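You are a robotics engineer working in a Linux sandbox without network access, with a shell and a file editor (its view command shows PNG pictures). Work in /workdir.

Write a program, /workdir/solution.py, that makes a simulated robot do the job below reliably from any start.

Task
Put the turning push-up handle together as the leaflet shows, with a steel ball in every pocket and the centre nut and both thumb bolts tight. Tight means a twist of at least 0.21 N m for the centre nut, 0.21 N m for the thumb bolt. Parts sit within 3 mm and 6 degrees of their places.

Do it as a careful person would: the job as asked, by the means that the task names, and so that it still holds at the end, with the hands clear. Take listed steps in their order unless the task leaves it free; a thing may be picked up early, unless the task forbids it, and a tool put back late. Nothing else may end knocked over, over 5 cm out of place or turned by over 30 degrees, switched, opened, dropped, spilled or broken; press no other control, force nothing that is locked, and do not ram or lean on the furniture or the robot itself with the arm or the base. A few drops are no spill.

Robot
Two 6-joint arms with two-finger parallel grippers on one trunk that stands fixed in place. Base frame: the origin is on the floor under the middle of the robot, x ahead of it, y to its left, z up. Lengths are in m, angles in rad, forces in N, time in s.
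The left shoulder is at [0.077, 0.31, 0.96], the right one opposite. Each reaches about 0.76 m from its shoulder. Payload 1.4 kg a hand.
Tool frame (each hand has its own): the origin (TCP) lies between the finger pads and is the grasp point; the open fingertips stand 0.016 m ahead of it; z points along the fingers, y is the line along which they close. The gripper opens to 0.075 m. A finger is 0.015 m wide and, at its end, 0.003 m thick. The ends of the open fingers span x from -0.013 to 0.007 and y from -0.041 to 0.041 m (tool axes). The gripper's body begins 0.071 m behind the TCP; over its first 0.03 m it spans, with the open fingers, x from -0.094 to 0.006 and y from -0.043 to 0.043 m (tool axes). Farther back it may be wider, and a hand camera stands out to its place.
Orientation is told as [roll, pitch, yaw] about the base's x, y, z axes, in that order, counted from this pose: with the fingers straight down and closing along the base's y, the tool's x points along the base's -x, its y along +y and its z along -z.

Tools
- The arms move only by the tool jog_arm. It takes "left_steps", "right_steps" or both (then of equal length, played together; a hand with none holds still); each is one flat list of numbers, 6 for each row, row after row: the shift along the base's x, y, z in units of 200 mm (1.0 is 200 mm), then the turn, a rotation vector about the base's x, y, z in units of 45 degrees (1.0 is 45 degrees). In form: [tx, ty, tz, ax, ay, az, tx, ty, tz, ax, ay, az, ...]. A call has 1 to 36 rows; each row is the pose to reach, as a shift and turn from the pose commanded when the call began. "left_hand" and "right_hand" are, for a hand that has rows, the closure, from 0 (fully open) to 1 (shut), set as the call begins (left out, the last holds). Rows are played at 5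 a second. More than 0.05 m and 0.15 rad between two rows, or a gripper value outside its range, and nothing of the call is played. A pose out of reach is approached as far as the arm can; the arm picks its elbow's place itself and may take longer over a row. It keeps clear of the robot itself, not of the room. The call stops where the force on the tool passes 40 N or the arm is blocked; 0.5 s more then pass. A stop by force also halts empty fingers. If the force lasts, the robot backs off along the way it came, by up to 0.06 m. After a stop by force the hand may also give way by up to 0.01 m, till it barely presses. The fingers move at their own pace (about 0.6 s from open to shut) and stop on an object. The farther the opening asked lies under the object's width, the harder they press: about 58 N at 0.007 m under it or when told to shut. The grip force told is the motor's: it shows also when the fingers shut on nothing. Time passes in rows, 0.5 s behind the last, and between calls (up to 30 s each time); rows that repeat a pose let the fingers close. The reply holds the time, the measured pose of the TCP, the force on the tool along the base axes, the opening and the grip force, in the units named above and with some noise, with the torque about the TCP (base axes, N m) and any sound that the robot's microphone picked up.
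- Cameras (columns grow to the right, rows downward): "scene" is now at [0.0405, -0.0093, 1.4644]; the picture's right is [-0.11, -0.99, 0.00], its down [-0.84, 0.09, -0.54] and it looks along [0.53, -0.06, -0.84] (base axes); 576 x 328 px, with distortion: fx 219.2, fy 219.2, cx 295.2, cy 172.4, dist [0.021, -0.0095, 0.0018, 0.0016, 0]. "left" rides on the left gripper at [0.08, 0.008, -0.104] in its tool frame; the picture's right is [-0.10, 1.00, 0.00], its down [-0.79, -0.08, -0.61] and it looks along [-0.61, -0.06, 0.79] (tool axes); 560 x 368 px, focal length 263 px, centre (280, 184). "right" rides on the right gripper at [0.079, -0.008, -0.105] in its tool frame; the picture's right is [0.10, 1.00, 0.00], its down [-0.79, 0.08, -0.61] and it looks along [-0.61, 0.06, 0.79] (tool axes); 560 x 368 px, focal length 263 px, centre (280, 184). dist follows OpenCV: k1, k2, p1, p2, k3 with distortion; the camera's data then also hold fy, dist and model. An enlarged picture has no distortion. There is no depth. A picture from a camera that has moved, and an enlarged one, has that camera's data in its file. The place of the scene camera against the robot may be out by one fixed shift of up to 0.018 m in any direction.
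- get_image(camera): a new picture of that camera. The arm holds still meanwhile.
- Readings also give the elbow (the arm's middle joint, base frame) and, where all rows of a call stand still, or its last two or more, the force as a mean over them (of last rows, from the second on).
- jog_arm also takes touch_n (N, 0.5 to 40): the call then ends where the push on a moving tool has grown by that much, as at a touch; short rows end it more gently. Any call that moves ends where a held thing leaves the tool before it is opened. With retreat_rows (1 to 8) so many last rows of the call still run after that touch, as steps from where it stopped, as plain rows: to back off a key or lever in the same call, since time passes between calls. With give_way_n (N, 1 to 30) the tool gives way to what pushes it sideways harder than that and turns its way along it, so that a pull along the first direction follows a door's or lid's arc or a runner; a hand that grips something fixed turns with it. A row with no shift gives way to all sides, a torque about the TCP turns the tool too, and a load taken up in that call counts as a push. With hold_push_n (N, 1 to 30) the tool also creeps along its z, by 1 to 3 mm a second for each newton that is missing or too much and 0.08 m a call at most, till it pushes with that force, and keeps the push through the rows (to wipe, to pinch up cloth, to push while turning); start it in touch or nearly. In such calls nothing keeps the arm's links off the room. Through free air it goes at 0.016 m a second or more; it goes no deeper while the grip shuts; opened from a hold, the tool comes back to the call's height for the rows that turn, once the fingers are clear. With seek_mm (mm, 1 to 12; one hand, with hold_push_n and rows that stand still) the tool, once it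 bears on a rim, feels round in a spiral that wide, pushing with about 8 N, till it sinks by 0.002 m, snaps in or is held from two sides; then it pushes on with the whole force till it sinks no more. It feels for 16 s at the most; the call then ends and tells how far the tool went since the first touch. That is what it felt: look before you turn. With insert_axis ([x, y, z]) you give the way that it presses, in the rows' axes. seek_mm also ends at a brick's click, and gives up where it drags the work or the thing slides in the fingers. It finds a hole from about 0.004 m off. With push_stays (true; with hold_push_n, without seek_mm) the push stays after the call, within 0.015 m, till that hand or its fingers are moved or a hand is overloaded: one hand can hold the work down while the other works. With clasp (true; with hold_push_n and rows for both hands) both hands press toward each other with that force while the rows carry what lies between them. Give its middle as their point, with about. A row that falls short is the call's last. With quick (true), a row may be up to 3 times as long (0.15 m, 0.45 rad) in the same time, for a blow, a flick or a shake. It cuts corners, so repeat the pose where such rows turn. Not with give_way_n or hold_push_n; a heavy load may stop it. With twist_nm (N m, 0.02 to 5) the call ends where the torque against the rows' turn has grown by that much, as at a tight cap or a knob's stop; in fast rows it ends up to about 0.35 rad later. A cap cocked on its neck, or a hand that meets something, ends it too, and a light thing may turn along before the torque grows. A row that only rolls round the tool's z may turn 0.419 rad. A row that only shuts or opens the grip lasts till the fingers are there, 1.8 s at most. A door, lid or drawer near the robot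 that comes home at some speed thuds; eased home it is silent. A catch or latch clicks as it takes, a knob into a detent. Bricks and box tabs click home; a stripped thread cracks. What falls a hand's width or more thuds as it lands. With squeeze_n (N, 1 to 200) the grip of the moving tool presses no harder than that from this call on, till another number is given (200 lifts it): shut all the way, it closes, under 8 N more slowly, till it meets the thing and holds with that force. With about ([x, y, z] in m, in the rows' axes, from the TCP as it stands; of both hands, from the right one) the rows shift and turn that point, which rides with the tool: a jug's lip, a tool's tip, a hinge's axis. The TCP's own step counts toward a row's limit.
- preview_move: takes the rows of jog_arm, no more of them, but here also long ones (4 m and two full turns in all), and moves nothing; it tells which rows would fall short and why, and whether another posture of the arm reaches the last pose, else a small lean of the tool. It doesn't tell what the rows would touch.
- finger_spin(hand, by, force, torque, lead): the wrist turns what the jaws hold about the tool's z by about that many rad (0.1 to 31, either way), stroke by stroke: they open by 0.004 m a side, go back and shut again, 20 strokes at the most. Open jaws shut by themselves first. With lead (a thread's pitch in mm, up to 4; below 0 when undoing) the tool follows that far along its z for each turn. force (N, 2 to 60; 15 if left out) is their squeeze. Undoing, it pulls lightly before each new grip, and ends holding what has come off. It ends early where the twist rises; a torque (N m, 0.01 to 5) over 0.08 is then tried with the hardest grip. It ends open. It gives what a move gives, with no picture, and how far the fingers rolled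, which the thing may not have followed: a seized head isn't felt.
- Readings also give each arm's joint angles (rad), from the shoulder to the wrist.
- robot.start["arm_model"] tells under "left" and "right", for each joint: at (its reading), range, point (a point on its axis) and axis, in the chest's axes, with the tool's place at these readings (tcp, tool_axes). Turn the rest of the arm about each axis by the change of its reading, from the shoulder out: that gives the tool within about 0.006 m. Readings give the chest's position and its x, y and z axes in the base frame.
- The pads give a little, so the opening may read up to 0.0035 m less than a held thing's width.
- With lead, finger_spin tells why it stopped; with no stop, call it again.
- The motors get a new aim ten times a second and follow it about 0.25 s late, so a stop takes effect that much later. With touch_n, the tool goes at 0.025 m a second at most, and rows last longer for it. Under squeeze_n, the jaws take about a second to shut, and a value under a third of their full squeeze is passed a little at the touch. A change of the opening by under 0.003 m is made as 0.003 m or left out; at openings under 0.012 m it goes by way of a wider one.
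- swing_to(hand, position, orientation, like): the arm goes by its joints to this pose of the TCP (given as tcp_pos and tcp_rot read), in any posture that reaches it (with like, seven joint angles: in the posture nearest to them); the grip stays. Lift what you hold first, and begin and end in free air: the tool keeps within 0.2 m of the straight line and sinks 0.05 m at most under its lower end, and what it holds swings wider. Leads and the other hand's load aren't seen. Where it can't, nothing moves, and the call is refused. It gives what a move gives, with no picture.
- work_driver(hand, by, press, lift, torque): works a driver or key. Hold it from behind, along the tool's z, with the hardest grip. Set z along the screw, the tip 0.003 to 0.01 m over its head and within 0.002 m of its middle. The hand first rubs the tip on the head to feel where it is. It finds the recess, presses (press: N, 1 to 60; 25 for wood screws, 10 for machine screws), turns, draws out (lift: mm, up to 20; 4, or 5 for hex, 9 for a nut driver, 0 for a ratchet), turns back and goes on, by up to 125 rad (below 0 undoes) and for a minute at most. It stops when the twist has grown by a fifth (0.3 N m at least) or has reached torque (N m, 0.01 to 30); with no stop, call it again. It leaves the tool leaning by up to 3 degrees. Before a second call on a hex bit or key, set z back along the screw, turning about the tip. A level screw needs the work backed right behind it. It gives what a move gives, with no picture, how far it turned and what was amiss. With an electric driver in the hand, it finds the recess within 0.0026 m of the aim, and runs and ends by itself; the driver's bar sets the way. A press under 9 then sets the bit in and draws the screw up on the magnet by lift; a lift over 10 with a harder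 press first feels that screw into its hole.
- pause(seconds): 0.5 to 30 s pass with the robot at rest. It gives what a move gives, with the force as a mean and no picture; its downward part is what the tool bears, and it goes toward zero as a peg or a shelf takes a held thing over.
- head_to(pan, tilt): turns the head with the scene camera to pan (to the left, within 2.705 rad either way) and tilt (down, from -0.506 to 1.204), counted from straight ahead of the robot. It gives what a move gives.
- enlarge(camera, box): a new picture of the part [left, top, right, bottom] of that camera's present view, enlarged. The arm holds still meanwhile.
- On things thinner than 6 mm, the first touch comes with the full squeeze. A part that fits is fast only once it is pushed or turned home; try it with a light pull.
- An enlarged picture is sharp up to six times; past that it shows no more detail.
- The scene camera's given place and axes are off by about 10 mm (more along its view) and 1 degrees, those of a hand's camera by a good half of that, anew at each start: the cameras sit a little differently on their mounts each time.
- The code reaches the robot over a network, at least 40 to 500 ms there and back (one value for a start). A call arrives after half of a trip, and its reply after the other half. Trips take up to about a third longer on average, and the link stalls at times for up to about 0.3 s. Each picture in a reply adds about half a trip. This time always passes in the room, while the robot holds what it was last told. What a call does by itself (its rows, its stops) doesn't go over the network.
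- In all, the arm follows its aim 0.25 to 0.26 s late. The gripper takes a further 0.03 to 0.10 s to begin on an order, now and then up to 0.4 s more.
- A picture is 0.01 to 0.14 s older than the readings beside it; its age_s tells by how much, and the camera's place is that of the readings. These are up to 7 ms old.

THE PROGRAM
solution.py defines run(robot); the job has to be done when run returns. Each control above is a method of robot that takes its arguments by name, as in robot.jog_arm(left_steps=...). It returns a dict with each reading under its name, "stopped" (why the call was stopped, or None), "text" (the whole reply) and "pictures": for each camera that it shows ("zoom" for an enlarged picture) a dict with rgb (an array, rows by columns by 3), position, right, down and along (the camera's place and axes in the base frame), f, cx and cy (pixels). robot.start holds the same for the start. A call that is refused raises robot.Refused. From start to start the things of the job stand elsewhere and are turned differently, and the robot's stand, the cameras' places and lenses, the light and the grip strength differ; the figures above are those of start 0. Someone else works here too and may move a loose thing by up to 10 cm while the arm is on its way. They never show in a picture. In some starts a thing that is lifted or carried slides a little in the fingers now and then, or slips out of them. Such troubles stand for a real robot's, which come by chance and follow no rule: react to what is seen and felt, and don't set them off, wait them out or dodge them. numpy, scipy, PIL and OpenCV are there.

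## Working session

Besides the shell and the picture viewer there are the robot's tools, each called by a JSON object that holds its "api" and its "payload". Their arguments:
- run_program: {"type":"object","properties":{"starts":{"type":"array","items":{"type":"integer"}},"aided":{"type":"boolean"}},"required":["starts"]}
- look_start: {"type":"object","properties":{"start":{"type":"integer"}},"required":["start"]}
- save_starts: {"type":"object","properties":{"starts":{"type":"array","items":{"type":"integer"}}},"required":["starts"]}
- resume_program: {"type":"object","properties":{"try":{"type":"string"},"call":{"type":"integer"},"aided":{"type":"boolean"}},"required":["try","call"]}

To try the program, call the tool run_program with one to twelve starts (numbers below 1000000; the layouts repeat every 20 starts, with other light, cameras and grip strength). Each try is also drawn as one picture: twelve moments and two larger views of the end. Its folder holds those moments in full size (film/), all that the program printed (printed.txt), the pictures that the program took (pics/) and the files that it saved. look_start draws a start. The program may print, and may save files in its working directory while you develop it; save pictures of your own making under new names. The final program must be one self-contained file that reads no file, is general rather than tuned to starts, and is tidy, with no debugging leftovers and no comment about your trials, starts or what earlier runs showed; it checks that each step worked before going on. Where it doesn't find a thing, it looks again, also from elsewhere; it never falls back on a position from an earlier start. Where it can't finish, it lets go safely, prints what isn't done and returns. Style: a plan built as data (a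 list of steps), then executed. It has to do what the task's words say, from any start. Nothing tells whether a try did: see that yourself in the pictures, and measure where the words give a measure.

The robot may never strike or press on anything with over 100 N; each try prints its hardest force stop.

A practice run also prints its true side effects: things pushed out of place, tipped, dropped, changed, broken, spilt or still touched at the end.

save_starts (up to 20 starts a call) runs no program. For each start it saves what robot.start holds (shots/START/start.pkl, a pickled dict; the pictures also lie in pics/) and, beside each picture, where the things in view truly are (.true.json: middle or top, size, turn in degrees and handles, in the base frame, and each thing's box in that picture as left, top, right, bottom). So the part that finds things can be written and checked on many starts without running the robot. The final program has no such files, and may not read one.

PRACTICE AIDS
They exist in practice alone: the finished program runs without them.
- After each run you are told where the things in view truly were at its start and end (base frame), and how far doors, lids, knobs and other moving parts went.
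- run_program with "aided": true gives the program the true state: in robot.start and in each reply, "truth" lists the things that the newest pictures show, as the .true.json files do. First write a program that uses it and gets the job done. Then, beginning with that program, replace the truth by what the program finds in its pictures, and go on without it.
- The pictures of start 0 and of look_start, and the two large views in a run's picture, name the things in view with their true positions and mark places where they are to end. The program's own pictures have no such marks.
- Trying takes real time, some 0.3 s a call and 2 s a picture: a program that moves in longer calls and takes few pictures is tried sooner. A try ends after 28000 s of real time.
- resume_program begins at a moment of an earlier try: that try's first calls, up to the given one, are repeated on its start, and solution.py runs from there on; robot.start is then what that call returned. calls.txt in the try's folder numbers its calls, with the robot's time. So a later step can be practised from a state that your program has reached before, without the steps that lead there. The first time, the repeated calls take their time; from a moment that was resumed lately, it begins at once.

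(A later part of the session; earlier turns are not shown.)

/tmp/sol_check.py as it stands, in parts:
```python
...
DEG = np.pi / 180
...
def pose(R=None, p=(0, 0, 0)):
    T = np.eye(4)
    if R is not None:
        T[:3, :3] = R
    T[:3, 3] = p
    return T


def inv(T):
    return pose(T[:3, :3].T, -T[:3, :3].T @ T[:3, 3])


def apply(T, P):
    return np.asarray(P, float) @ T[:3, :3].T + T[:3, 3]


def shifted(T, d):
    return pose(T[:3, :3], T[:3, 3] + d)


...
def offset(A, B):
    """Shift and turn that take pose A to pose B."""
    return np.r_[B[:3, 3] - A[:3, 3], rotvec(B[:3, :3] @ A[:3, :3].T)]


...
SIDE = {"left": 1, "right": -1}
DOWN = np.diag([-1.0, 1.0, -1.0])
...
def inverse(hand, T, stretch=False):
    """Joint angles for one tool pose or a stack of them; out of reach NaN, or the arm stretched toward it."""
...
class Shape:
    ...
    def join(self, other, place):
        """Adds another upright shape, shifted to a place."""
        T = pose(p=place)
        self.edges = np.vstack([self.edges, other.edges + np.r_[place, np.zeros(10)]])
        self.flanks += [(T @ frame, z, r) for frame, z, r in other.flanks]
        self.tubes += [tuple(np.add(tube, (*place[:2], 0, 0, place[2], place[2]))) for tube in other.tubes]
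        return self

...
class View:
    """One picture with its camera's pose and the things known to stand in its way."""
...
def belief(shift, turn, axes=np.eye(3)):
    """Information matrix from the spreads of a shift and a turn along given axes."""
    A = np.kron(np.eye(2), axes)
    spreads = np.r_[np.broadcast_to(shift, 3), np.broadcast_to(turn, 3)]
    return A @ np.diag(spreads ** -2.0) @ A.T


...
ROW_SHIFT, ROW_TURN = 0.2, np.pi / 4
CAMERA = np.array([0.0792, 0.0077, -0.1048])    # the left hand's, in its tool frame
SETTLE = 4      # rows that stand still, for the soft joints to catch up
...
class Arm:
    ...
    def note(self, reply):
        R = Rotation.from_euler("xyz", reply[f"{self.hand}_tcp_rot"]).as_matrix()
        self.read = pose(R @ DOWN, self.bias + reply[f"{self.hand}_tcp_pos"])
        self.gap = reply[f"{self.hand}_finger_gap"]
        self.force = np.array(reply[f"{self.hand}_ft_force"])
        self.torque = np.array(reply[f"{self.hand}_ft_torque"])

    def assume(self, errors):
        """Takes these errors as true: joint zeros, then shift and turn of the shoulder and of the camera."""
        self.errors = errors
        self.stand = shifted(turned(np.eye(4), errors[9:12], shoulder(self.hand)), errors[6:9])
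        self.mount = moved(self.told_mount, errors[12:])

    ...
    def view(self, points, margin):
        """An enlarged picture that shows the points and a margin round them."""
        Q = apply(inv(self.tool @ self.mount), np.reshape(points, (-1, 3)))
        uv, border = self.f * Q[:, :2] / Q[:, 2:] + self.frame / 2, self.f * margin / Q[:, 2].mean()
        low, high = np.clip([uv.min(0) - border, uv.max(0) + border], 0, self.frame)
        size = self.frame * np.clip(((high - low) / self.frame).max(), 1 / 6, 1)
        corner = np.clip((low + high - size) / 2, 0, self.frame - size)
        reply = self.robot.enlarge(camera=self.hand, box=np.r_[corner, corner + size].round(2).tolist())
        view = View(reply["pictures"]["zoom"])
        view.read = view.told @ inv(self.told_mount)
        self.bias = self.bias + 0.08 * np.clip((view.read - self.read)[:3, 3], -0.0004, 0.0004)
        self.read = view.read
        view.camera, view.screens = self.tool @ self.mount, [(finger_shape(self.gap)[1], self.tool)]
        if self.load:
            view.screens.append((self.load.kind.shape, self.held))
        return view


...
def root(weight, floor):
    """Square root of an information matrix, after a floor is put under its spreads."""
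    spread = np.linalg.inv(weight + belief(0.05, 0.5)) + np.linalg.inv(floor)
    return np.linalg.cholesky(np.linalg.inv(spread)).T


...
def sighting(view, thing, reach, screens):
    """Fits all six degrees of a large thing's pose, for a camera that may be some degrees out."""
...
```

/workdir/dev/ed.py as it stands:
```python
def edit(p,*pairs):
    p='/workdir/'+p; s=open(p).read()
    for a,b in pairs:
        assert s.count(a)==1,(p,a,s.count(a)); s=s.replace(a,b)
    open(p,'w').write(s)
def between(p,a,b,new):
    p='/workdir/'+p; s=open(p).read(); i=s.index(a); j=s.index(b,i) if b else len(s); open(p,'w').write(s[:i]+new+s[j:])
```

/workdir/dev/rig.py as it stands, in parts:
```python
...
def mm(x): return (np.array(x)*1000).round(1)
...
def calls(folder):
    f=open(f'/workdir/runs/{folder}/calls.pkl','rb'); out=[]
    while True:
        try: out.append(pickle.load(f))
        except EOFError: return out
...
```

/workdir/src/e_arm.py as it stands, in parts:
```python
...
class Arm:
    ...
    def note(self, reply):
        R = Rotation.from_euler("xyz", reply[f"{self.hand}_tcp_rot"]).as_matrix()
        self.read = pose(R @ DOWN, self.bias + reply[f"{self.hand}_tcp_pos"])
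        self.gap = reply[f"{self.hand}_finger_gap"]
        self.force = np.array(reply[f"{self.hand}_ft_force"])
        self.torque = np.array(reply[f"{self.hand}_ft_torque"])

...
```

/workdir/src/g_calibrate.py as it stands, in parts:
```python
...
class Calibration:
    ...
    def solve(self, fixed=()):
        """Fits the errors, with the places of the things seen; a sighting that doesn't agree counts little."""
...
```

```bash
cd /workdir; for s in 208 209 200; do echo == $s; grep -E "^[a-z]|^STEP (2|10|11|13|15|17|18|19|20) " runs/059_start$s/log.txt | cut -c1-190; done; echo; grep -E "calib|cal " runs/059_start208/log.txt | head; awk '/^STEP 1 /,/^STEP 2 /' runs/059_start208/log.txt | cut -c1-200 | head -20
```

```text
== 208
STEP 2 bring far parts nearer @call 73 t=145
bring far parts nearer: the fingers missed the bolt
put a ball into pocket 6: the ball can't be taken so as to fit it
STEP 10 put the bush on the stud @call 314 t=556
put the bush on the stud: the bush doesn't go in
put the bush on the stud: the bush doesn't go in
put the bush on the stud: the bush isn't where it was seen
put the bush on the stud: the bush doesn't go in
STEP 11 put the disc on the bush @call 1028 t=1837
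put the disc on the bush: the left arm didn't get through a move (stopped in row 7 (left hand): the held thing left the tool; the commanded pose is now the measured one)
STEP 13 put the nut on the stud @call 1157 t=2060
put the nut on the stud: the nut doesn't go in
STEP 15 put the first upright into its socket @call 1652 t=3222
STEP 17 put the bar on the uprights @call 1719 t=3362
put the bar on the uprights: the left arm didn't get through a move (stopped in row 4 (left hand): the held thing left the tool; the commanded pose is now the measured one)
put the bar on the uprights: the bar doesn't go onto the uprights
STEP 18 put the first bolt in @call 2344 t=5007
put the first bolt in: the right arm didn't get through a move (stopped in row 12 (right hand): the held thing left the tool; the commanded pose is now the measured one)
STEP 19 put the second bolt in @call 2562 t=5624
STEP 20 shift the bar clear of the first bolt's head @call 2621 t=5728
== 209
STEP 2 bring far parts nearer @call 73 t=134
STEP 10 put the bush on the stud @call 291 t=516
STEP 11 put the disc on the bush @call 321 t=565
STEP 13 put the nut on the stud @call 409 t=700
STEP 15 put the first upright into its socket @call 640 t=1138
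STEP 17 put the bar on the uprights @call 708 t=1268
put the bar on the uprights: the bar doesn't go onto the uprights
STEP 18 put the first bolt in @call 1080 t=2237
STEP 19 put the second bolt in @call 1165 t=2481
STEP 20 shift the bar clear of the first bolt's head @call 1224 t=2621
== 200
STEP 2 bring far parts nearer @call 72 t=151
STEP 10 put the bush on the stud @call 254 t=439
STEP 11 put the disc on the bush @call 286 t=492
STEP 13 put the nut on the stud @call 352 t=607
STEP 15 put the first upright into its socket @call 576 t=1125
STEP 17 put the bar on the uprights @call 630 t=1236
STEP 18 put the first bolt in @call 914 t=2073
put the first bolt in: the bolt doesn't go in
STEP 19 put the second bolt in @call 1066 t=2496
STEP 20 shift the bar clear of the first bolt's head @call 1117 t=2634

STEP 1 calibrate the arms @call 17 t=43
  cal left 0 0.94 [  6.2 -19.4  -5.9 -41.6 -29.7  -4.4]
  cal left 1 0.9 [-4.1  9.2 -5.3 -4.3  4.5  3.1]
  cal left 2 0.89 [ 1.   4.9 -1.2 -3.1 -5.4 -2.5]
  cal left 3 0.88 [ 2.3  2.5  1.8  1.9 -5.   5.1]
  cal left 4 0.9 [-0.8  1.7  0.2 -1.3  1.8 -0.3]
  cal left 5 0.88 [ 1.5 -0.4  0.5  2.2 -4.6  1.2]
  cal left 6 0.89 [ 0.6 -1.8  1.  -0.2 -3.   1.1]
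  cal right 0 0.92 [ 11.2   5.3  -1.4  29.1  15.4 -21.1]
  cal right 1 0.89 [-2.5 -5.5 -1.   7.7 -7.8 -1.8]
STEP 1 calibrate the arms @call 17 t=43
  cal left 0 0.94 [  6.2 -19.4  -5.9 -41.6 -29.7  -4.4]
  cal left 1 0.9 [-4.1  9.2 -5.3 -4.3  4.5  3.1]
  cal left 2 0.89 [ 1.   4.9 -1.2 -3.1 -5.4 -2.5]
  fingers 0.97
  cal left 3 0.88 [ 2.3  2.5  1.8  1.9 -5.   5.1]
  cal left 4 0.9 [-0.8  1.7  0.2 -1.3  1.8 -0.3]
  cal left 5 0.88 [ 1.5 -0.4  0.5  2.2 -4.6  1.2]
  cal left 6 0.89 [ 0.6 -1.8  1.  -0.2 -3.   1.1]
  rms 0.72
  rms 0.72
  errors [  0.  -11.    6.2  36.3  31.3  -5.4   0.    0.    1.4   6.2   6.5  -0.   10.    2.3 -10.1   4.7   6.7   0.4]
  cal right 0 0.92 [ 11.2   5.3  -1.4  29.1  15.4 -21.1]
  cal right 1 0.89 [-2.5 -5.5 -1.   7.7 -7.8 -1.8]
  cal right 2 0.91 [ 2.7 -3.6  1.2  2.  -7.9  0.4]
  fingers 0.98
  cal right 3 0.91 [-1.9  1.9  1.   1.4  3.7  6.2]
  cal right 4 0.93 [ 0.3  1.2 -0.3  0.5 -2.7  0.4]
  cal right 5 0.89 [-0.2  0.6 -0.3 -0.5 -4.7  0.9]
  cal right 6 0.91 [ 0.7 -1.   0.4 -1.5  1.1 -1.2]
```

```bash
cd /workdir; awk '/^STEP 10/,/^STEP 11/' runs/059_start208/log.txt | grep -v "^  \(part\|loose\)" | head -100 | sed 's/ *peck [0-9]*//; s/  */ /g; s/err fwd.side.up/err/' | cut -c1-100 | awk '{printf "%s;", $0} /LOOK/{print ""}' | head -14; echo; echo NUT; awk '/^STEP 13/,/^STEP 14/' runs/059_start208/log.txt | grep -v "^  \(part\|loose\|load\)" | head -44 | sed 's/ *peck [0-9]*//; s/  */ /g; s/err fwd.side.up/err/' | cut -c1-100 | awk '{printf "%s;", $0} /LOOK/{print ""}'
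```

```text
STEP 10 put the bush on the stud @call 314 t=556; take bush [0.386 0.169 0.753] left cost 0.31 [0, 0] [20. 34.] 0; load 0.91 138 [ 0.6 0.3 -0.2 -0.5 -0.2 0.1] 0.0188; load 0.93 140 [ 0.2 0.1 0.4 -4.4 3.2 0. ] 0.0188; LOOK bush at [-0.1 -0.5 21.8] err [ 0.9 0.2 -0.2] sight 26 tilt 2.6;
 [ 1.2 -0.5 -1.7]; load 0.92 138 [-0.1 -0. -0.1 1.5 0.1 0. ] 0.0188; LOOK bush at [-2.3 -1.4 -1.3] err [ 0.4 -0.1 -0.3] sight 32 tilt 0.2;
 [-0. -0.7 0.3]; [ 0.3 -0.1 -0.5]; [ 0. 0.4 -0.3]; [-0.2 0.4 -0.5]; [ 0.3 -0.8 -0.3]; [-0. 0. -0.2]; [-0.5 0.5 -0.3]; load 0.94 138 [-0. -0. 0.1 -0.3 -0.4 -0. ] 0.0188; LOOK bush at [-3. -0.8 -1.4] err [-0.2 -0.3 -0.4] sight 32 tilt 0.7;
 [-0.1 0.6 -0.1]; [ 0.4 -0.3 0.1]; [ 0.3 -0.4 0.1]; [ 0.2 -0.1 -0. ]; [ 0.1 0. -0.1]; [-0.3 -0.1 0. ]; [-0.6 0.4 -0.2]; load 0.93 138 [ 0. 0. 0.1 0.6 -1.4 0. ] 0.0188; LOOK bush at [-2.8 -0.7 -1.4] err [ 0.6 0.4 -0.4] sight 31 tilt 1.0;
 [-0.1 0.8 -0.2]; [ 0.2 -0. 0.2]; [ 0.3 -0.1 0.3]; [-0.4 0.7 0. ]; [-0. -0.1 -0.3]; [-0.2 -0.2 -0.3]; [-0.1 -1. 0.1]; load 0.91 138 [0. 0. 0.2 0.6 0.1 0. ] 0.0188; LOOK bush at [-2.3 -1.4 -1.5] err [ 0. 0.6 -0.5] sight 31 tilt 1.0;
 [ 0.3 1.6 -0.1]; [0.2 0.4 0.2]; [-0.7 -0. -0.1]; [-0.5 -0.3 0.1]; [-1.3 -2.2 0.2]; [-1.1 -1.9 0.2]; [-1.1 -1.8 0.2]; load 0.8 139 [ 0.2 0.9 -2.3 53.3 -27.7 0.9] 0.018; LOOK bush at [-3.2 -2.7 -3.9] err [ 2.3 0.7 -2.9] sight 31 tilt 4.0;
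 [ 0.2 -0.1 0.3]; [ 0.3 -1. 0.2]; [-0.3 0.8 0.4]; [-0.9 -0.4 0.4]; [-0.4 0.5 0.5]; [-0.8 -0.3 0.2]; [-0.4 1.4 0.2]; load 0.8 140 [ 0. -0. 0. 3.1 -3.4 0. ] 0.018; LOOK bush at [-3.8 -2.1 -3.7] err [ 2.3 0.3 -2.7] sight 34 tilt 1.3;
 [ 0. 0. -0.]; [-0.3 -0.2 0.1]; [-0.2 0.3 -0.2]; [-1.2 0.4 -0.1]; [-0.4 0.2 -0.1]; [-0.4 0.2 0. ]; [-0.2 -0.2 0.3]; load 0.8 138 [ 0.5 0.6 1.6 -30.9 14.2 -0.5] 0.018; LOOK bush at [-3.5 -1.1 -2.1] err [ 0.8 -0. -1.1] sight 35 tilt 1.4;
 [-0.7 -0.5 0.1]; [-0.1 -1.2 -0. ]; [ 0.5 -0.6 -0.2]; [-0.5 -1.6 -0.1]; [ 0.5 -0.2 -0.5]; [-0.6 -0.4 -0.2]; [-0.7 0.8 -0.3]; load 0.94 138 [ 0.3 0.4 1.2 -21.2 15.2 -0.4] 0.018; LOOK bush at [-3.1 -0.9 -1.2] err [ 0.5 0.3 -0.2] sight 33 tilt 1.2;
 [-0.5 -0.2 -0.1]; [-0.7 0.1 0. ]; [-0.8 -0.6 0. ]; [-0.4 -0.7 0.3]; [-1.4 0.3 -0.3]; [-0.5 1. -0.2]; [-0.3 1.8 0.3]; load 0.94 138 [ 0. -0. 0.1 -1.4 0.9 -0. ] 0.018; LOOK bush at [-2.9 -0.3 -1.3] err [ 1. 0.6 -0.3] sight 32 tilt 0.6;
 [-0.6 -0.3 -0.3]; [-0.5 0.4 -0.2]; [-0.7 0.2 -0.1]; [-0.7 0.7 0. ]; [-0.9 -0.5 -0.3]; [-1.5 0. 0.1]; [-0.4 1. -0.1]; load 0.96 138 [-0. -0. 0. -0.6 0. -0. ] 0.018; LOOK bush at [-2.8 -0.4 -1.4] err [ 1. 0.6 -0.4] sight 32 tilt 1.0;
 [-1. -0.4 -0.2]; [-0.8 -0.1 0. ]; [-1.1 -1.1 -0.2]; [-0.4 0.6 0. ]; [-0.8 0.3 -0.2]; [-1.3 -0.6 -0.1];put the bush on the stud: the bush doesn't go in; load 0.89 138 [ 0. 0. 0. 5.1 -2.6 -0.2] 0.018; survey base [0.517 0.129 0.752] weak {} missing [] built 7; take bush [0.386 0.168 0.753] left cost 0.33 [0, 0] [20. 34.] 0; load 0.88 145 [ 0.2 -0.9 -0.2 0.9 -4.5 0.4] 0.0191;
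NUT
STEP 13 put the nut on the stud @call 1157 t=2060; take nut [0.457 0.482 0.748] left cost 0.26 [0, 0] [30. 44.] 0; LOOK nut at [-0.5 3.3 27.6] err [-0.3 -0.8 0.9] sight 28 tilt 0.9;
 [ 0.5 0.1 -0.3]; LOOK nut at [ 0.4 1.1 -0. ] err [-0.6 -0.8 0.3] sight 33 tilt 0.4;
 [ 0.7 -0. 0.3]; [0.3 0.7 0. ]; [ 0.2 1. -0.6]; [-1.3 0.2 -0.4]; [0.7 0.9 0.2]; [-0.5 -0.4 -0.1]; [-0.2 -0.7 -0.3]; LOOK nut at [-0.4 1.8 -0. ] err [-0.7 -1.1 0.3] sight 33 tilt 0.2;
 [ 0.2 -1.1 0.5]; [-1. -1.4 -0.2]; [ 1. -1.2 -0. ]; [-1.9 -1.2 -0.4]; [ 0.7 -0.6 -0.4]; [-0.4 0.8 -0.5]; [0.2 1. 0.3]; LOOK nut at [-0.5 2.6 -0.1] err [-0.1 -0.6 0.2] sight 34 tilt 0.4;
 [ 0.1 0.6 -0.1]; [ 0.4 -0.6 0.2]; [ 0.8 0.7 -0.2]; [ 0.3 1.3 -0.2]; [ 0.5 0.3 -0.2]; [-0.8 0.2 -0.3]; [ 0.6 -0.2 -0.3]; LOOK nut at [ 1.3 3.2 -0. ] err [-0.5 -0.8 0.3] sight 34 tilt 0.2;
 [ 0.6 -0. -0.1]; [-0.6 -0.2 -0.1]; [-0.6 -0.4 -0.1]; [-1.2 -0. -0.2]; [ 0.5 -0.3 -0.1]; [ 0. -1.5 -0.2]; [-1.3 0.5 -0.1]; LOOK nut at [-1.7 2.4 0. ] err [-0.3 -0.6 0.3] sight 35 tilt 0.5;
 [ 1.1 -0.7 -0.1]; [-1.1 1.2 0. ]; [0.4 0.9 0.2]; [ 0.2 0.4 -0.3]; [ 2.5 0.2 -0.2]; [0.4 0.2 0. ]; [ 0.9 -1.2 0.5];
```

```bash
cd /workdir; awk '/^STEP 10/,/^STEP 11/' runs/059_start208/log.txt | grep "^  part" | head -12 | cut -c1-90; echo; awk '/^STEP 13/,/^STEP 14/' runs/059_start208/log.txt | grep "^  part" | head -8 | cut -c1-90; cat > /tmp/q.py <<'E'
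exec(open('/workdir/dev/rig.py').read())
c=calls('059_start208')
for i in range(328,385):
    n,k,r=c[i]
    t={x['name'].split()[-1]:x['centre'] for x in r.get('truth') or [] if x['name'] in('handle base','bronze bush')}
    if i<345 or n!='jog_arm' or i>375: print(i,n[:3],len(k.get('left_steps',[]))//6,r.get('left_tcp_pos'),r.get('left_tcp_rot'),r.get('left_ft_force'),t.get('base'),t.get('bush'))
E
python /tmp/q.py
```

```text
  part base 0.89 556 [-1.7  0.4 -0.5  1.7 -3.8  4.4]
  part base 0.92 476 [-0.2 -0.1 -0.2  1.7 -2.7  0.9]
  part base 0.91 468 [-0.8 -0.7 -0.4  1.1 -2.3 -1.1]
  part base 0.9 467 [-1.  -1.1  0.   0.7 -1.6 -0.4]
  part base 0.9 458 [-0.9 -0.5 -0.2  0.2 -1.4 -0.9]
  part base 0.91 455 [-0.7  0.   0.1  1.  -2.1  1.3]
  part base 0.91 470 [-0.5  0.4  0.1  0.1 -0.9  0.8]
  part base 0.92 470 [-0.1 -0.4  0.1  0.6 -1.3 -0.9]
  part base 0.92 462 [-0.6 -0.1 -0.1  0.9 -1.8  0.4]
  part base 0.92 463 [-0.7  0.4  0.1  0.6 -2.   0. ]
  part base 0.92 466 [-0.3 -0.   0.   0.8 -2.  -0.3]
  part base 0.85 533 [-0.4  1.5 -0.6 -2.6 -0.1  4.7]

  part disc 0.94 388 [ 0.8  0.3 -0.5  2.  -1.1 -3.3]
  part disc 0.93 379 [ 0.   1.7 -0.1  2.6 -0.7  2.2]
  part disc 0.93 374 [ 0.2  0.2 -0.1  2.4 -1.2  1. ]
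  part disc 0.91 373 [ 0.6  0.3  0.1  3.2 -1.3  0.3]
  part disc 0.93 377 [-0.5 -0.3 -0.   2.6 -1.1 -1.4]
  part disc 0.92 378 [ 0.5  0.6  0.   2.4 -1.   2.6]
  part disc 0.91 381 [-0.4 -1.1 -0.1  2.2 -1.3 -3.2]
  part disc 0.91 381 [ 0.8  1.1  0.1  2.2 -1.5  1.4]
328 jog 27 [0.5289, 0.1222, 0.8407] [0.045, 0.017, -2.08] [-0.2, -0.4, 0.9] [0.53, 0.125, 0.767] [0.53, 0.125, 0.829]
329 enl 0 None None None [0.53, 0.125, 0.767] [0.53, 0.125, 0.829]
330 enl 0 None None None [0.53, 0.125, 0.767] [0.53, 0.125, 0.829]
331 jog 16 [0.5294, 0.1227, 0.8224] [0.049, -0.017, -2.089] [2.4, -1.5, 0.1] [0.53, 0.125, 0.767] [0.53, 0.123, 0.811]
332 jog 9 [0.5268, 0.1242, 0.8107] [0.046, -0.031, -2.091] [1.3, -0.7, 0.0] [0.53, 0.125, 0.767] [0.527, 0.125, 0.799]
333 jog 3 [0.5262, 0.1231, 0.8083] [0.051, -0.032, -2.084] [1.8, -0.4, -0.7] [0.53, 0.125, 0.767] [0.527, 0.125, 0.796]
334 jog 4 [0.5263, 0.1218, 0.8081] [0.052, -0.03, -2.086] [0.4, 0.7, -0.3] [0.53, 0.125, 0.767] [0.527, 0.124, 0.796]
335 jog 3 [0.5269, 0.1224, 0.8067] [0.054, -0.03, -2.084] [0.6, 1.1, 0.0] [0.53, 0.125, 0.767] [0.528, 0.124, 0.795]
336 jog 7 [0.527, 0.1221, 0.8014] [0.052, -0.03, -2.084] [2.3, -1.4, 2.0] [0.53, 0.125, 0.767] [0.528, 0.124, 0.79]
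337 enl 0 None None None [0.53, 0.125, 0.767] [0.528, 0.124, 0.79]
338 enl 0 None None None [0.53, 0.125, 0.767] [0.528, 0.124, 0.79]
339 jog 4 [0.526, 0.1223, 0.805] [0.047, -0.028, -2.084] [-0.1, 0.1, -0.5] [0.53, 0.125, 0.767] [0.527, 0.124, 0.793]
340 jog 7 [0.5262, 0.1211, 0.8019] [0.056, -0.028, -2.084] [6.6, -2.9, 3.0] [0.53, 0.125, 0.767] [0.527, 0.124, 0.79]
341 jog 4 [0.5265, 0.1237, 0.8062] [0.049, -0.028, -2.079] [-7.9, 3.4, 0.0] [0.53, 0.125, 0.767] [0.527, 0.124, 0.795]
342 jog 7 [0.5263, 0.1217, 0.8011] [0.054, -0.028, -2.08] [0.0, -0.4, 0.4] [0.53, 0.125, 0.767] [0.527, 0.124, 0.79]
343 jog 4 [0.5262, 0.1222, 0.8051] [0.052, -0.027, -2.082] [0.4, -0.4, -0.4] [0.53, 0.125, 0.767] [0.527, 0.124, 0.793]
344 jog 7 [0.526, 0.1222, 0.8013] [0.058, -0.026, -2.082] [0.7, -0.4, 2.0] [0.53, 0.125, 0.767] [0.527, 0.124, 0.79]
353 enl 0 None None None [0.53, 0.125, 0.767] [0.527, 0.124, 0.79]
354 enl 0 None None None [0.53, 0.125, 0.767] [0.527, 0.124, 0.79]
369 enl 0 None None None [0.529, 0.124, 0.767] [0.526, 0.124, 0.79]
370 enl 0 None None None [0.529, 0.124, 0.767] [0.526, 0.124, 0.79]
376 jog 7 [0.5245, 0.1198, 0.8012] [0.061, -0.018, -2.084] [2.7, -1.2, 1.5] [0.529, 0.124, 0.767] [0.526, 0.123, 0.79]
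377 jog 4 [0.5245, 0.1208, 0.8032] [0.057, -0.016, -2.079] [0.9, -0.6, -0.3] [0.529, 0.124, 0.767] [0.526, 0.124, 0.792]
378 jog 7 [0.5239, 0.1205, 0.8009] [0.059, -0.018, -2.084] [2.1, -0.6, 1.2] [0.529, 0.124, 0.767] [0.526, 0.124, 0.79]
379 jog 4 [0.525, 0.1188, 0.8063] [0.061, -0.016, -2.08] [3.5, -1.8, 0.7] [0.529, 0.124, 0.767] [0.526, 0.122, 0.795]
380 jog 7 [0.524, 0.1197, 0.8006] [0.06, -0.015, -2.082] [-2.7, 2.5, 0.5] [0.529, 0.124, 0.767] [0.526, 0.123, 0.79]
381 jog 4 [0.5245, 0.1196, 0.8026] [0.065, -0.014, -2.082] [2.7, -0.6, -0.6] [0.529, 0.124, 0.767] [0.526, 0.123, 0.791]
382 jog 7 [0.5238, 0.1196, 0.8006] [0.063, -0.014, -2.08] [-0.2, 0.4, 1.1] [0.529, 0.124, 0.767] [0.526, 0.123, 0.79]
383 jog 4 [0.5236, 0.1204, 0.8017] [0.059, -0.015, -2.078] [-4.3, 3.1, -2.4] [0.529, 0.124, 0.767] [0.526, 0.123, 0.79]
384 jog 7 [0.5241, 0.1189, 0.801] [0.061, -0.018, -2.086] [6.1, -1.4, -0.1] [0.529, 0.124, 0.767] [0.526, 0.123, 0.79]
```

```bash
cd /workdir; cat > dev/t64.py <<'E'
exec(open('/workdir/dev/rig.py').read())
def cam(p):
    U,_,V=np.linalg.svd(np.c_[p['right'],p['down'],p['along']]); return pose(U@V,p['position'])
def rd(r,h): return pose(Rotation.from_euler('xyz',r[h+'_tcp_rot']).as_matrix()@DOWN,r[h+'_tcp_pos'])
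for run in sys.argv[1:]:
    c=calls(run); s=c[0][2]
    for h in SIDE:
        b0=cam(s['pictures'][h])[:3,3]-apply(rd(s,h),CAMERA*(1,SIDE[h],1)); R0=shifted(rd(s,h),b0); M=inv(R0)@cam(s['pictures'][h]); last=s; D=[]
        for i,(n,k,r) in enumerate(c):
            if h+'_tcp_pos' in r: last=r
            if n=='enlarge' and k['camera']==h: D.append(np.r_[i,offset(rd(last,h),cam(r['pictures']['zoom'])@inv(M))])
        D=np.array(D); print(run,h,'start bias',mm(b0),'median',mm(np.median(D[:,1:],0)),'p90 dev',mm(np.percentile(abs(D[:,1:]-np.median(D[:,1:],0)),90,axis=0)))
        if len(sys.argv)==2 and h=='left':
            for d in D[(D[:,0]>325)&(D[:,0]<420)][::2]: print(int(d[0]),mm(d[1:]))
E
python dev/t64.py 059_start208; python dev/t64.py 059_start209 059_start200 057_start108
```

```text
059_start208 left start bias [ 0.8 -0.  -2.6] median [ 0.2  0.  -2.5 -0.1 -0.6  0.1] p90 dev [2.4 2.1 1.4 1.5 1.7 1.5]
327 [ 0.3 -1.4 -2.7 -1.3 -0.   0.7]
330 [-2.6 -1.6 -2.7  0.5 -0.1 -0.9]
338 [-2.4 -1.7 -2.4  1.4 -0.9 -0. ]
354 [-2.5 -1.9 -2.9  1.4 -1.   0.1]
370 [-2.5 -2.1 -2.5 -0.1  0.4  0.6]
386 [-2.6 -1.  -3.1  2.3  1.3  0.6]
402 [-2.5 -1.8 -2.8  1.7 -0.4 -0.9]
418 [-2.7 -2.  -2.5  1.5  0.6  0.2]
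059_start208 right start bias [ 0.5 -0.3 -0.7] median [ 0.3 -0.3 -0.7 -0.1 -0.6  0.6] p90 dev [0.2 0.2 0.2 1.1 1.6 1.7]
059_start209 left start bias [ 0.3 -1.7  0.1] median [ 0.5 -1.6  0.1  2.2 -1.  -0.9] p90 dev [0.3 0.3 0.3 1.2 1.5 1.3]
059_start209 right start bias [-0.   0.4 -1. ] median [ 0.3  0.4 -1.  -0.3 -0.2  0.3] p90 dev [0.4 0.4 0.4 2.2 3.1 1.3]
059_start200 left start bias [-3.6 -0.2 -1.8] median [-2.5  0.4 -2.4  0.3 -0.6 -0.7] p90 dev [2.1 0.9 1.  1.4 1.1 1.3]
059_start200 right start bias [ 0.3 -0.5 -0.6] median [ 0.5 -0.3 -1.   0.9  0.3 -0.8] p90 dev [0.4 0.4 0.4 1.7 1.3 1.5]
057_start108 left start bias [ 0.1 -1.6  0.3] median [-0.1 -1.5  0.1  1.5  0.2 -0.5] p90 dev [0.4 0.4 0.4 1.5 2.  1.4]
057_start108 right start bias [ 0.3  0.2 -0.9] median [ 0.2  0.4 -0.7  1.1  2.  -0.4] p90 dev [0.5 0.5 0.4 2.9 2.2 2.4]
```

```bash
cd /workdir; cat > dev/t65.py <<'E'
exec(open('/workdir/dev/rig.py').read())
def rd(r,h): return pose(Rotation.from_euler('xyz',r[h+'_tcp_rot']).as_matrix()@DOWN,r[h+'_tcp_pos'])
for d in sorted(glob.glob('/workdir/runs/05[679]_start*')):
    run=d.split('/')[-1]; c=calls(run); out=[]
    for h in SIDE:
        last=c[0][2]; A=[];y=[]
        for i,(n,k,r) in enumerate(c):
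            if h+'_tcp_pos' in r: last=r
            if n=='enlarge' and k['camera']==h:
                T=rd(last,h); A.append(np.c_[np.eye(3),T[:3,:3]]); y.append(np.array(r['pictures']['zoom']['position'])-apply(T,CAMERA*(1,SIDE[h],1)))
        A=np.vstack(A); y=np.concatenate(y); x=np.linalg.lstsq(A,y,rcond=None)[0]; x7=np.linalg.solve(A[:24].T@A[:24]+.02*np.eye(6),A[:24].T@y[:24])
        out.append(f"{h[0]} b{mm(x[:3])} m{mm(x[3:])} rms {np.std(y-A@x)*1e3:.2f} first8 {np.std(y-A@x7)*1e3:.2f}")
    print(run[2:3]+run[9:],' | '.join(out).replace('  ',' '))
E
python dev/t65.py; sed -n '/^def calibrate/,$p' src/g_calibrate.py
```

```text
60 l b[-1.3 -0.1 0.3] m[0.4 0.1 0.5] rms 0.19 first8 0.22 | r b[ 0.3 -0.2 -0.7] m[-0. -0.1 -0.1] rms 0.27 first8 0.30
611 l b[ 0.2 -1.8 0.2] m[-0.  0.1 -0. ] rms 0.24 first8 0.25 | r b[ 0.3 0.4 -1.1] m[ 0. -0.1 -0.1] rms 0.25 first8 0.26
612 l b[-0.2 1.7 0.2] m[0. 0. 0.] rms 0.21 first8 0.21 | r b[-0.4 -0.4 -0.9] m[-0.1 -0.1 0.1] rms 0.25 first8 0.27
614 l b[-0.7 -1.3 0.3] m[-0.  0.  0.2] rms 0.27 first8 0.32 | r b[ 0.4 0.2 -1. ] m[-0.1 -0.1 -0.1] rms 0.20 first8 0.27
615 l b[1.3 0.3 0.1] m[0. 0.1 0. ] rms 0.20 first8 0.20 | r b[-0.4 0.2 -0.6] m[ 0.1 -0.1 0.1] rms 0.13 first8 0.14
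616 l b[1.1 0.9 0. ] m[-0.  0.1 -0.1] rms 0.18 first8 0.20 | r b[-0.4 0. -0.7] m[-0. -0. 0.] rms 0.23 first8 0.30
617 l b[-1.4 0.1 0.2] m[0. 0.1 0.1] rms 0.23 first8 0.28 | r b[ 0.2 -0.3 -0.6] m[-0. -0.1 0.2] rms 0.25 first8 0.27
618 l b[-1.9 0.  0.1] m[-0.  0.1 -0. ] rms 0.18 first8 0.21 | r b[ 0.3 -0.4 -0.8] m[ 0. -0.1 0.1] rms 0.12 first8 0.12
619 l b[-0.9 -1.1 0.1] m[0. 0. 0.] rms 0.22 first8 0.25 | r b[ 0.4 0. -0.7] m[ 0. -0. 0.] rms 0.18 first8 0.19
62 l b[ 0.4 -1.2 0.1] m[0. 0.1 0. ] rms 0.26 first8 0.28 | r b[ 0.2 0.3 -0.8] m[ 0. 0. -0.] rms 0.17 first8 0.17
67 l b[-0.7 -1.1 0.2] m[-0.1 0.  0.1] rms 0.21 first8 0.23 | r b[ 0.3 0.1 -0.7] m[-0. -0. 0.] rms 0.19 first8 0.21
68 l b[-0.8 1.1 0.1] m[-0.1 0.  0. ] rms 0.24 first8 0.25 | r b[-0. -0.5 -0.8] m[-0.1 -0.1 -0.1] rms 0.16 first8 0.17
7101 l b[ 0.4 -2.  0.3] m[-0.  0.1 0.1] rms 0.21 first8 0.22 | r b[ 0.3 0.5 -1. ] m[ 0. -0.1 0.1] rms 0.31 first8 0.32
7103 l b[ 1.8 0.8 -0. ] m[ 0.  0.1 -0.2] rms 0.18 first8 0.19 | r b[-0.5 0.2 -1.1] m[ 0. -0.1 -0.1] rms 0.20 first8 0.25
7104 l b[-2.  0.  0.1] m[-0. -0. -0.1] rms 0.19 first8 0.21 | r b[ 0.5 -0.4 -1. ] m[-0. -0. 0.] rms 0.22 first8 0.23
7105 l b[-0.6 1.8 0.3] m[-0.1 0.  0.2] rms 0.25 first8 0.26 | r b[-0.2 -0.5 -1. ] m[ 0. -0.1 0. ] rms 0.14 first8 0.15
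7106 l b[-0.8 1.3 0.1] m[ 0.  0.1 -0. ] rms 0.20 first8 0.23 | r b[-0. -0.5 -0.9] m[ 0. -0. -0.1] rms 0.23 first8 0.28
7108 l b[-0.1 -1.6 0.2] m[-0.  0.1 0.1] rms 0.28 first8 0.31 | r b[ 0.4 0.4 -0.9] m[ 0.1 -0.1 -0. ] rms 0.16 first8 0.18
7109 l b[1.8 0.5 0.2] m[-0.  0.  0.1] rms 0.19 first8 0.21 | r b[-0.5 0.3 -1.1] m[-0. -0.1 -0.1] rms 0.25 first8 0.27
7110 l b[ 0.5 -1.2 0.2] m[0. 0. 0.1] rms 0.16 first8 0.22 | r b[ 0.1 0.4 -0.7] m[-0. -0. -0.] rms 0.24 first8 0.25
7113 l b[1. 0.8 0.1] m[ 0. 0. -0.] rms 0.18 first8 0.19 | r b[-0.3 0.1 -0.7] m[ 0. -0. -0.] rms 0.17 first8 0.22
7114 l b[-1.6 -0.2 0.3] m[0. 0.1 0.2] rms 0.20 first8 0.24 | r b[ 0.4 -0.3 -0.8] m[-0.1 -0.  0. ] rms 0.14 first8 0.16
7115 l b[-1.3 -0.2 0.2] m[-0.  0.  0.1] rms 0.27 first8 0.27 | r b[ 0.3 -0.1 -0.7] m[-0. -0.1 -0. ] rms 0.16 first8 0.18
7118 l b[-1.3 0.4 0.1] m[ 0.  0.1 -0. ] rms 0.22 first8 0.22 | r b[ 0.1 -0.4 -0.6] m[ 0. -0.1 0.1] rms 0.15 first8 0.18
9200 l b[-1.8 -0.1 0.4] m[2.3 0.2 2. ] rms 0.19 first8 0.20 | r b[ 0.4 -0.3 -0.9] m[ 0. -0.  0.1] rms 0.26 first8 0.28
9208 l b[-1.4 0.2 0.1] m[-2.1 -0.2 2.8] rms 0.25 first8 0.28 | r b[ 0.3 -0.3 -0.9] m[-0.  0. -0.2] rms 0.14 first8 0.15
9209 l b[ 0.4 -1.7 0.1] m[0. 0.1 0. ] rms 0.21 first8 0.22 | r b[ 0.2 0.5 -1. ] m[-0. -0. -0.1] rms 0.25 first8 0.26
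9211 l b[-0.3 -1.4 0.2] m[0. 0.1 0.1] rms 0.21 first8 0.25 | r b[ 0.4 0.3 -0.9] m[ 0.1 -0.1 -0.1] rms 0.17 first8 0.18
9218 l b[-0.7 -1.1 0.2] m[-0.  0.1 0.1] rms 0.24 first8 0.29 | r b[ 0.4 0.2 -0.6] m[-0.1 -0.  0. ] rms 0.13 first8 0.14
def calibrate(room, arm, base, fixed, count=7):
    """Looks at the base from postures that differ as much as can be."""
    arm.assume(np.zeros(18))
    arm.open_to(FULL_GAP)
    calibration, visited = Calibration(arm), []
    for attempt in range(2 * count):
        tools = room.vantages(arm, base.middle, 0.11 if attempt < 2 else 0.085, 0.04 if attempt < 2 else 0.025)
        if not len(tools):
            tools = room.vantages(arm, base.middle, 0.15)
        q = arm.joints(tools)
        if visited:
            apart = np.min([np.linalg.norm((q - seen) * (2, 1, 1, 1, 1.5, 0.8), axis=1) for seen in visited], 0)
            choice = np.argmax(np.minimum(apart, 1.4) - 0.1 * abs(q - visited[-1]).max(1))
        else:
            choice = np.argmin(abs(q[:, 3:]).sum(1))
        visited.append(q[choice])
        room.travel(arm, tools[choice])
        known = len(calibration.sightings)
        view = arm.view(base.middle, (0.13, 0.1, 0.085)[min(known, 2)])
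        reach = (0.045, 0.03, 0.015)[min(known, 2)]
        found = sighting(view, base, reach, room.screens(base))
        note("  cal", arm.hand, attempt, round(found.quality, 2), mm(offset(base.pose, found.pose)))  # DEV
        if found.quality > base.kind.clear:
            calibration.add(view, found, base)
            calibration.solve([base] if fixed else [])
        if not calibration.fingers and len(calibration.sightings) >= 3:
            calibration.see_fingers()
        if len(calibration.sightings) >= count and calibration.fingers:
            calibration.solve([base] if fixed else [])
            note("  errors", mm(arm.errors))  # DEV
            return
    raise Trouble(f"the {arm.hand} arm could not be calibrated on the base")


def sighting(view, thing, reach, screens):
    """Fits all six degrees of a large thing's pose, for a camera that may be some degrees out."""
    prior = belief(0.02, 0.1)
    best = search(view, thing, reach, prior, screens, (0.0, -0.08, 0.08), rise=1.0)
    chance = np.random.default_rng(0)
    for _ in range(8):
        if best.quality > 0.75:
            break
        start = moved(best.pose, chance.normal(0, (0.002, 0.002, 0.005, 0.04, 0.04, 0.05)))
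        best = max(best, fit([view], thing.kind.shape, start, prior, screens=screens, spreads=WIDE),
                   key=lambda found: found.quality)
    return best
```

```bash
cd /workdir; sed -n '1,/^def calibrate/p' src/g_calibrate.py; grep -n "told_mount\|\.bias\|\.read\b" src/*.py | grep -v "^src/e_arm\|^src/i_feel" | cut -c1-160
```

```text
# ---------------------------------------------------------------- calibration

WIDE = (12, 9, 6, 4, 3, 2, 1.5, 1, 1)


def root(weight, floor):
    """Square root of an information matrix, after a floor is put under its spreads."""
    spread = np.linalg.inv(weight + belief(0.05, 0.5)) + np.linalg.inv(floor)
    return np.linalg.cholesky(np.linalg.inv(spread)).T


class Calibration:
    """Finds an arm's errors from the sight of its own fingers and of things that rest on the table."""

    def __init__(self, arm):
        self.arm, self.sightings, self.fingers = arm, [], None

    def add(self, view, found, thing):
        self.sightings.append((inverse(self.arm.hand, view.read, True), inv(view.camera) @ found.pose,
                               root(found.weight, belief(0.0007, 0.15 * DEG)), thing))

    def solve(self, fixed=()):
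        """Fits the errors, with the places of the things seen; a sighting that doesn't agree counts little."""
        arm = self.arm
        things = list(dict.fromkeys(sighting[3] for sighting in self.sightings))
        firmness = np.concatenate([[1 / (0.0003 if thing in fixed else 0.02)] * 2 + [2.0] for thing in things])

        def place(x, thing):
            dx, dy, turn = x[18:].reshape(-1, 3)[things.index(thing)]
            return moved(thing.pose, np.array([dx, dy, 0, 0, 0, turn]))

        def misses(x):
            arm.assume(x[:18])
            out = [x[:18] / ERROR_SPREADS, x[18:] * firmness]
            for q, seen, weight, thing in self.sightings:
                miss = weight @ offset(place(x, thing), arm.at(q) @ arm.mount @ seen)
                out.append(miss / (1 + miss @ miss / 25) ** 0.25)
            if self.fingers:
                seen, weight = self.fingers
                out.append(weight @ offset(np.eye(4), arm.mount @ seen))
            return np.concatenate(out)

        result = least_squares(misses, np.r_[arm.errors, np.zeros(len(firmness))], x_scale=0.01, max_nfev=12)
        arm.assume(result.x[:18])
        for thing, T in [(thing, place(result.x, thing)) for thing in things]:
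            thing.pose = T
        note("  rms", np.sqrt(np.mean(result.fun ** 2)).round(2)) if len(self.sightings) >= 7 else 0  # DEV

    def see_fingers(self):
        """Finds where the camera sits, from the fingers at two openings."""
        arm, views, shapes = self.arm, [], []
        for gap in (0.04, FULL_GAP):
            arm.open_to(gap, 4)
            view = arm.view(apply(arm.tool, (0, 0, 0.005)), 0.042)
            view.camera, view.screens = arm.mount, []
            views.append(view)
            shapes.append(finger_shape(arm.gap)[0])
        prior, fits = belief(0.008, 0.25 * DEG), []
        for depth in (-0.012, -0.006, 0, 0.006, 0.012):
            T = pose(p=depth * arm.mount[:3, 2])
            for view, shape in zip(views, shapes):
                start = slide(view, shape, T, 0.018, rise=1.0)[0]
                fits.append(fit(views, shapes, start, prior, np.eye(4), spreads=WIDE[2:]))
        best = max(fits, key=lambda found: found.quality)
        note("  fingers", round(best.quality, 2))  # DEV
        if best.quality > 0.55:
            self.fingers = inv(arm.mount) @ best.pose, root(best.weight, belief(0.0002, 0.3 * DEG))


def search(view, thing, reach, prior, screens=(), turns=(0.0,), rise=0.25):
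    """The best fit of a thing that may be up to `reach` from where it is believed to be."""
    shape, starts = thing.kind.shape, []
    for turn in turns:
        starts.append(slide(view, shape, thing.pose @ pose(rz(turn)), reach, screens, rise))
    starts = [T for T, _ in sorted(starts, key=lambda start: -start[1])[:2]]
    fits = [fit([view], shape, T, prior, screens=screens, spreads=spreads) for T in starts for spreads in (WIDE, WIDE[3:])]
    return max(fits, key=lambda found: found.quality)


def calibrate(room, arm, base, fixed, count=7):
src/g_calibrate.py:19:        self.sightings.append((inverse(self.arm.hand, view.read, True), inv(view.camera) @ found.pose,
```

```bash
cd /workdir; cat > /tmp/e.py <<'E'
exec(open('/workdir/dev/ed.py').read())
between('src/e_arm.py',"        first, self.bias = View(robot.start","    def note(self, reply):","XXPLACEHOLDERXX")
E
sed -n 1,8p dev/ed.py; grep -n "head_to" runs/058_start218/calls.txt | tr '\n' ';'
```

```text
def edit(p,*pairs):
    p='/workdir/'+p; s=open(p).read()
    for a,b in pairs:
        assert s.count(a)==1,(p,a,s.count(a)); s=s.replace(a,b)
    open(p,'w').write(s)
def between(p,a,b,new):
    p='/workdir/'+p; s=open(p).read(); i=s.index(a); j=s.index(b,i) if b else len(s); open(p,'w').write(s[:i]+new+s[j:])
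3:3 7.6 s head_to;51:51 130.6 s head_to;108:108 265.0 s head_to;285:285 642.5 s head_to;1129:1129 2435.8 s head_to;1175:1175 2534.5 s head_to;1222:1222 2635.7 s head_to;1698:1698 3634.5 s head_to;
```

```bash
cd /workdir; cat > /tmp/e.py <<'E'
exec(open('/workdir/dev/ed.py').read())
between('src/e_arm.py',"        first, self.bias = View(robot.start","        self.gap = reply[",'''        self.bias, self.pairs = np.zeros(3), []     # the bias of the TCP's reading, and what is known of it
        self.note(robot.start)
        first, self.aim, self.errors = View(robot.start["pictures"][hand]), self.read, np.zeros(18)
        self.told_mount, self.f, self.frame = inv(self.read) @ first.told, first.f, first.size
        self.reconcile(first)

    def note(self, reply):
        R = Rotation.from_euler("xyz", reply[f"{self.hand}_tcp_rot"]).as_matrix()
        self.reading = pose(R @ DOWN, reply[f"{self.hand}_tcp_pos"])
        self.read = shifted(self.reading, self.bias)
''')
edit('src/e_arm.py',('''    def assume(self, errors):
''','''    def reconcile(self, view):
        """Tells the bias of the TCP's reading from the camera's place on the hand, by pictures from several postures."""
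        usual = CAMERA * (1, SIDE[self.hand], 1)
        self.pairs.append(np.c_[np.eye(3), self.reading[:3, :3], view.told[:3, 3] - apply(self.reading, usual)])
        A, misses = np.hsplit(np.vstack(self.pairs), [6])
        x = np.linalg.solve(A.T @ A + 0.015 * np.eye(6), A.T @ misses).ravel()
        self.aim = shifted(self.aim, x[:3] - self.bias)
        self.bias, self.told_mount[:3, 3] = x[:3], usual + x[3:]
        self.read = view.told @ inv(self.told_mount)
        self.assume(self.errors)

    def assume(self, errors):
'''),
('''        view.read = view.told @ inv(self.told_mount)
        self.bias = self.bias + 0.08 * np.clip((view.read - self.read)[:3, 3], -0.0004, 0.0004)
        self.read = view.read
''','''        before, self.read = self.read, view.told @ inv(self.told_mount)
        self.bias = self.bias + 0.08 * np.clip((self.read - before)[:3, 3], -0.0004, 0.0004)
'''),
("# the left hand's, in its tool frame","# about the left hand's, in its tool frame"))
edit('src/g_calibrate.py',('''        self.sightings.append((inverse(self.arm.hand, view.read, True), inv(view.camera) @ found.pose,
                               root(found.weight, belief(0.0007, 0.15 * DEG)), thing))
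''','''        weight = root(found.weight, belief(0.0007, 0.15 * DEG))
        self.sightings.append((view.told, inv(view.camera) @ found.pose, weight, thing))
        self.arm.reconcile(view)
'''),
('''        firmness = np.concatenate(''','''        postures = [inverse(arm.hand, sighting[0] @ inv(arm.told_mount), True) for sighting in self.sightings]
        firmness = np.concatenate('''),
("for q, seen, weight, thing in self.sightings:","for q, (_, seen, weight, thing) in zip(postures, self.sightings):"),
('''note("  errors", mm(arm.errors))''','''note("  errors", mm(arm.errors), "b", mm(arm.bias), "m", mm(arm.told_mount[:3, 3] - CAMERA * (1, SIDE[arm.hand], 1)))'''))
E
python /tmp/e.py; grep -n "view.read\|\.read" dev/*.py | grep -v "\.read()" | cut -c1-120 | head; python dev/build.py /tmp/sol_check.py | tail -3; sed -n 1040,1130p runs/058_start218/calls.txt | awk '{printf "%s:%s:%s ", $1,int($2),substr($4,1,1)}'; grep -n "def grid" -A8 dev/off.py
```

```text
dev/off.py:20:    v=View(opic(run,name)); a.read=v.read=v.told@inv(a.told_mount); v.tool=a.tool; v.camera=v.tool@a.mount
unused methods []
unread attributes []
2623 lines; over 125: 0
1040:2208:e 1041:2212:j 1042:2214:j 1043:2216:j 1044:2219:j 1045:2221:j 1046:2223:j 1047:2231:j 1048:2233:j 1049:2233:e 1050:2238:j 1051:2239:j 1052:2241:j 1053:2243:j 1054:2245:j 1055:2247:j 1056:2255:j 1057:2257:j 1058:2262:j 1059:2262:e 1060:2264:j 1061:2266:j 1062:2267:e 1063:2271:j 1064:2273:j 1065:2275:j 1066:2277:j 1067:2279:j 1068:2281:j 1069:2282:e 1070:2290:j 1071:2292:j 1072:2292:e 1073:2293:e 1074:2293:e 1075:2297:j 1076:2300:j 1077:2302:j 1078:2303:j 1079:2305:j 1080:2307:j 1081:2309:j 1082:2309:e 1083:2310:e 1084:2310:e 1085:2312:j 1086:2314:j 1087:2316:j 1088:2318:j 1089:2319:e 1090:2319:e 1091:2320:e 1092:2327:j 1093:2330:j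 1094:2331:j 1095:2337:j 1096:2337:e 1097:2340:j 1098:2341:e 1099:2345:j 1100:2347:j 1101:2349:j 1102:2351:j 1103:2353:j 1104:2356:j 1105:2364:j 1106:2369:j 1107:2369:e 1108:2374:j 1109:2376:j 1110:2378:j 1111:2379:j 1112:2381:j 1113:2384:j 1114:2385:j 1115:2390:j 1116:2390:e 1117:2394:j 1118:2396:j 1119:2396:e 1120:2400:j 1121:2406:j 1122:2413:j 1123:2420:j 1124:2421:j 1125:2422:j 1126:2425:j 1127:2433:j 1128:2434:j 1129:2435:h 1130:2436:g 3:def grid(ims,cols,out='/workdir/pics/m.png'):
4-    h=max(i.shape[0] for i in ims); w=max(i.shape[1] for i in ims); W=np.zeros((h*((len(ims)+cols-1)//cols),w*cols,3),np.uint8)
5-    for k,i in enumerate(ims): W[(k//cols)*h:(k//cols)*h+i.shape[0],(k%cols)*w:(k%cols)*w+i.shape[1]]=i
6-    Image.fromarray(W).save(out)
7-def draw(v,items,k=1,screens=(),text='',gamma=1):
8-    im=cv2.resize(v.rgb,None,fx=k,fy=k,interpolation=cv2.INTER_CUBIC)
9-    if gamma!=1: im=(255*(im/255.)**gamma).astype(np.uint8)
10-    for i,(sh,T) in enumerate(items):
11-        P,uv,n=v.trace(sh,T,screens,5)
```

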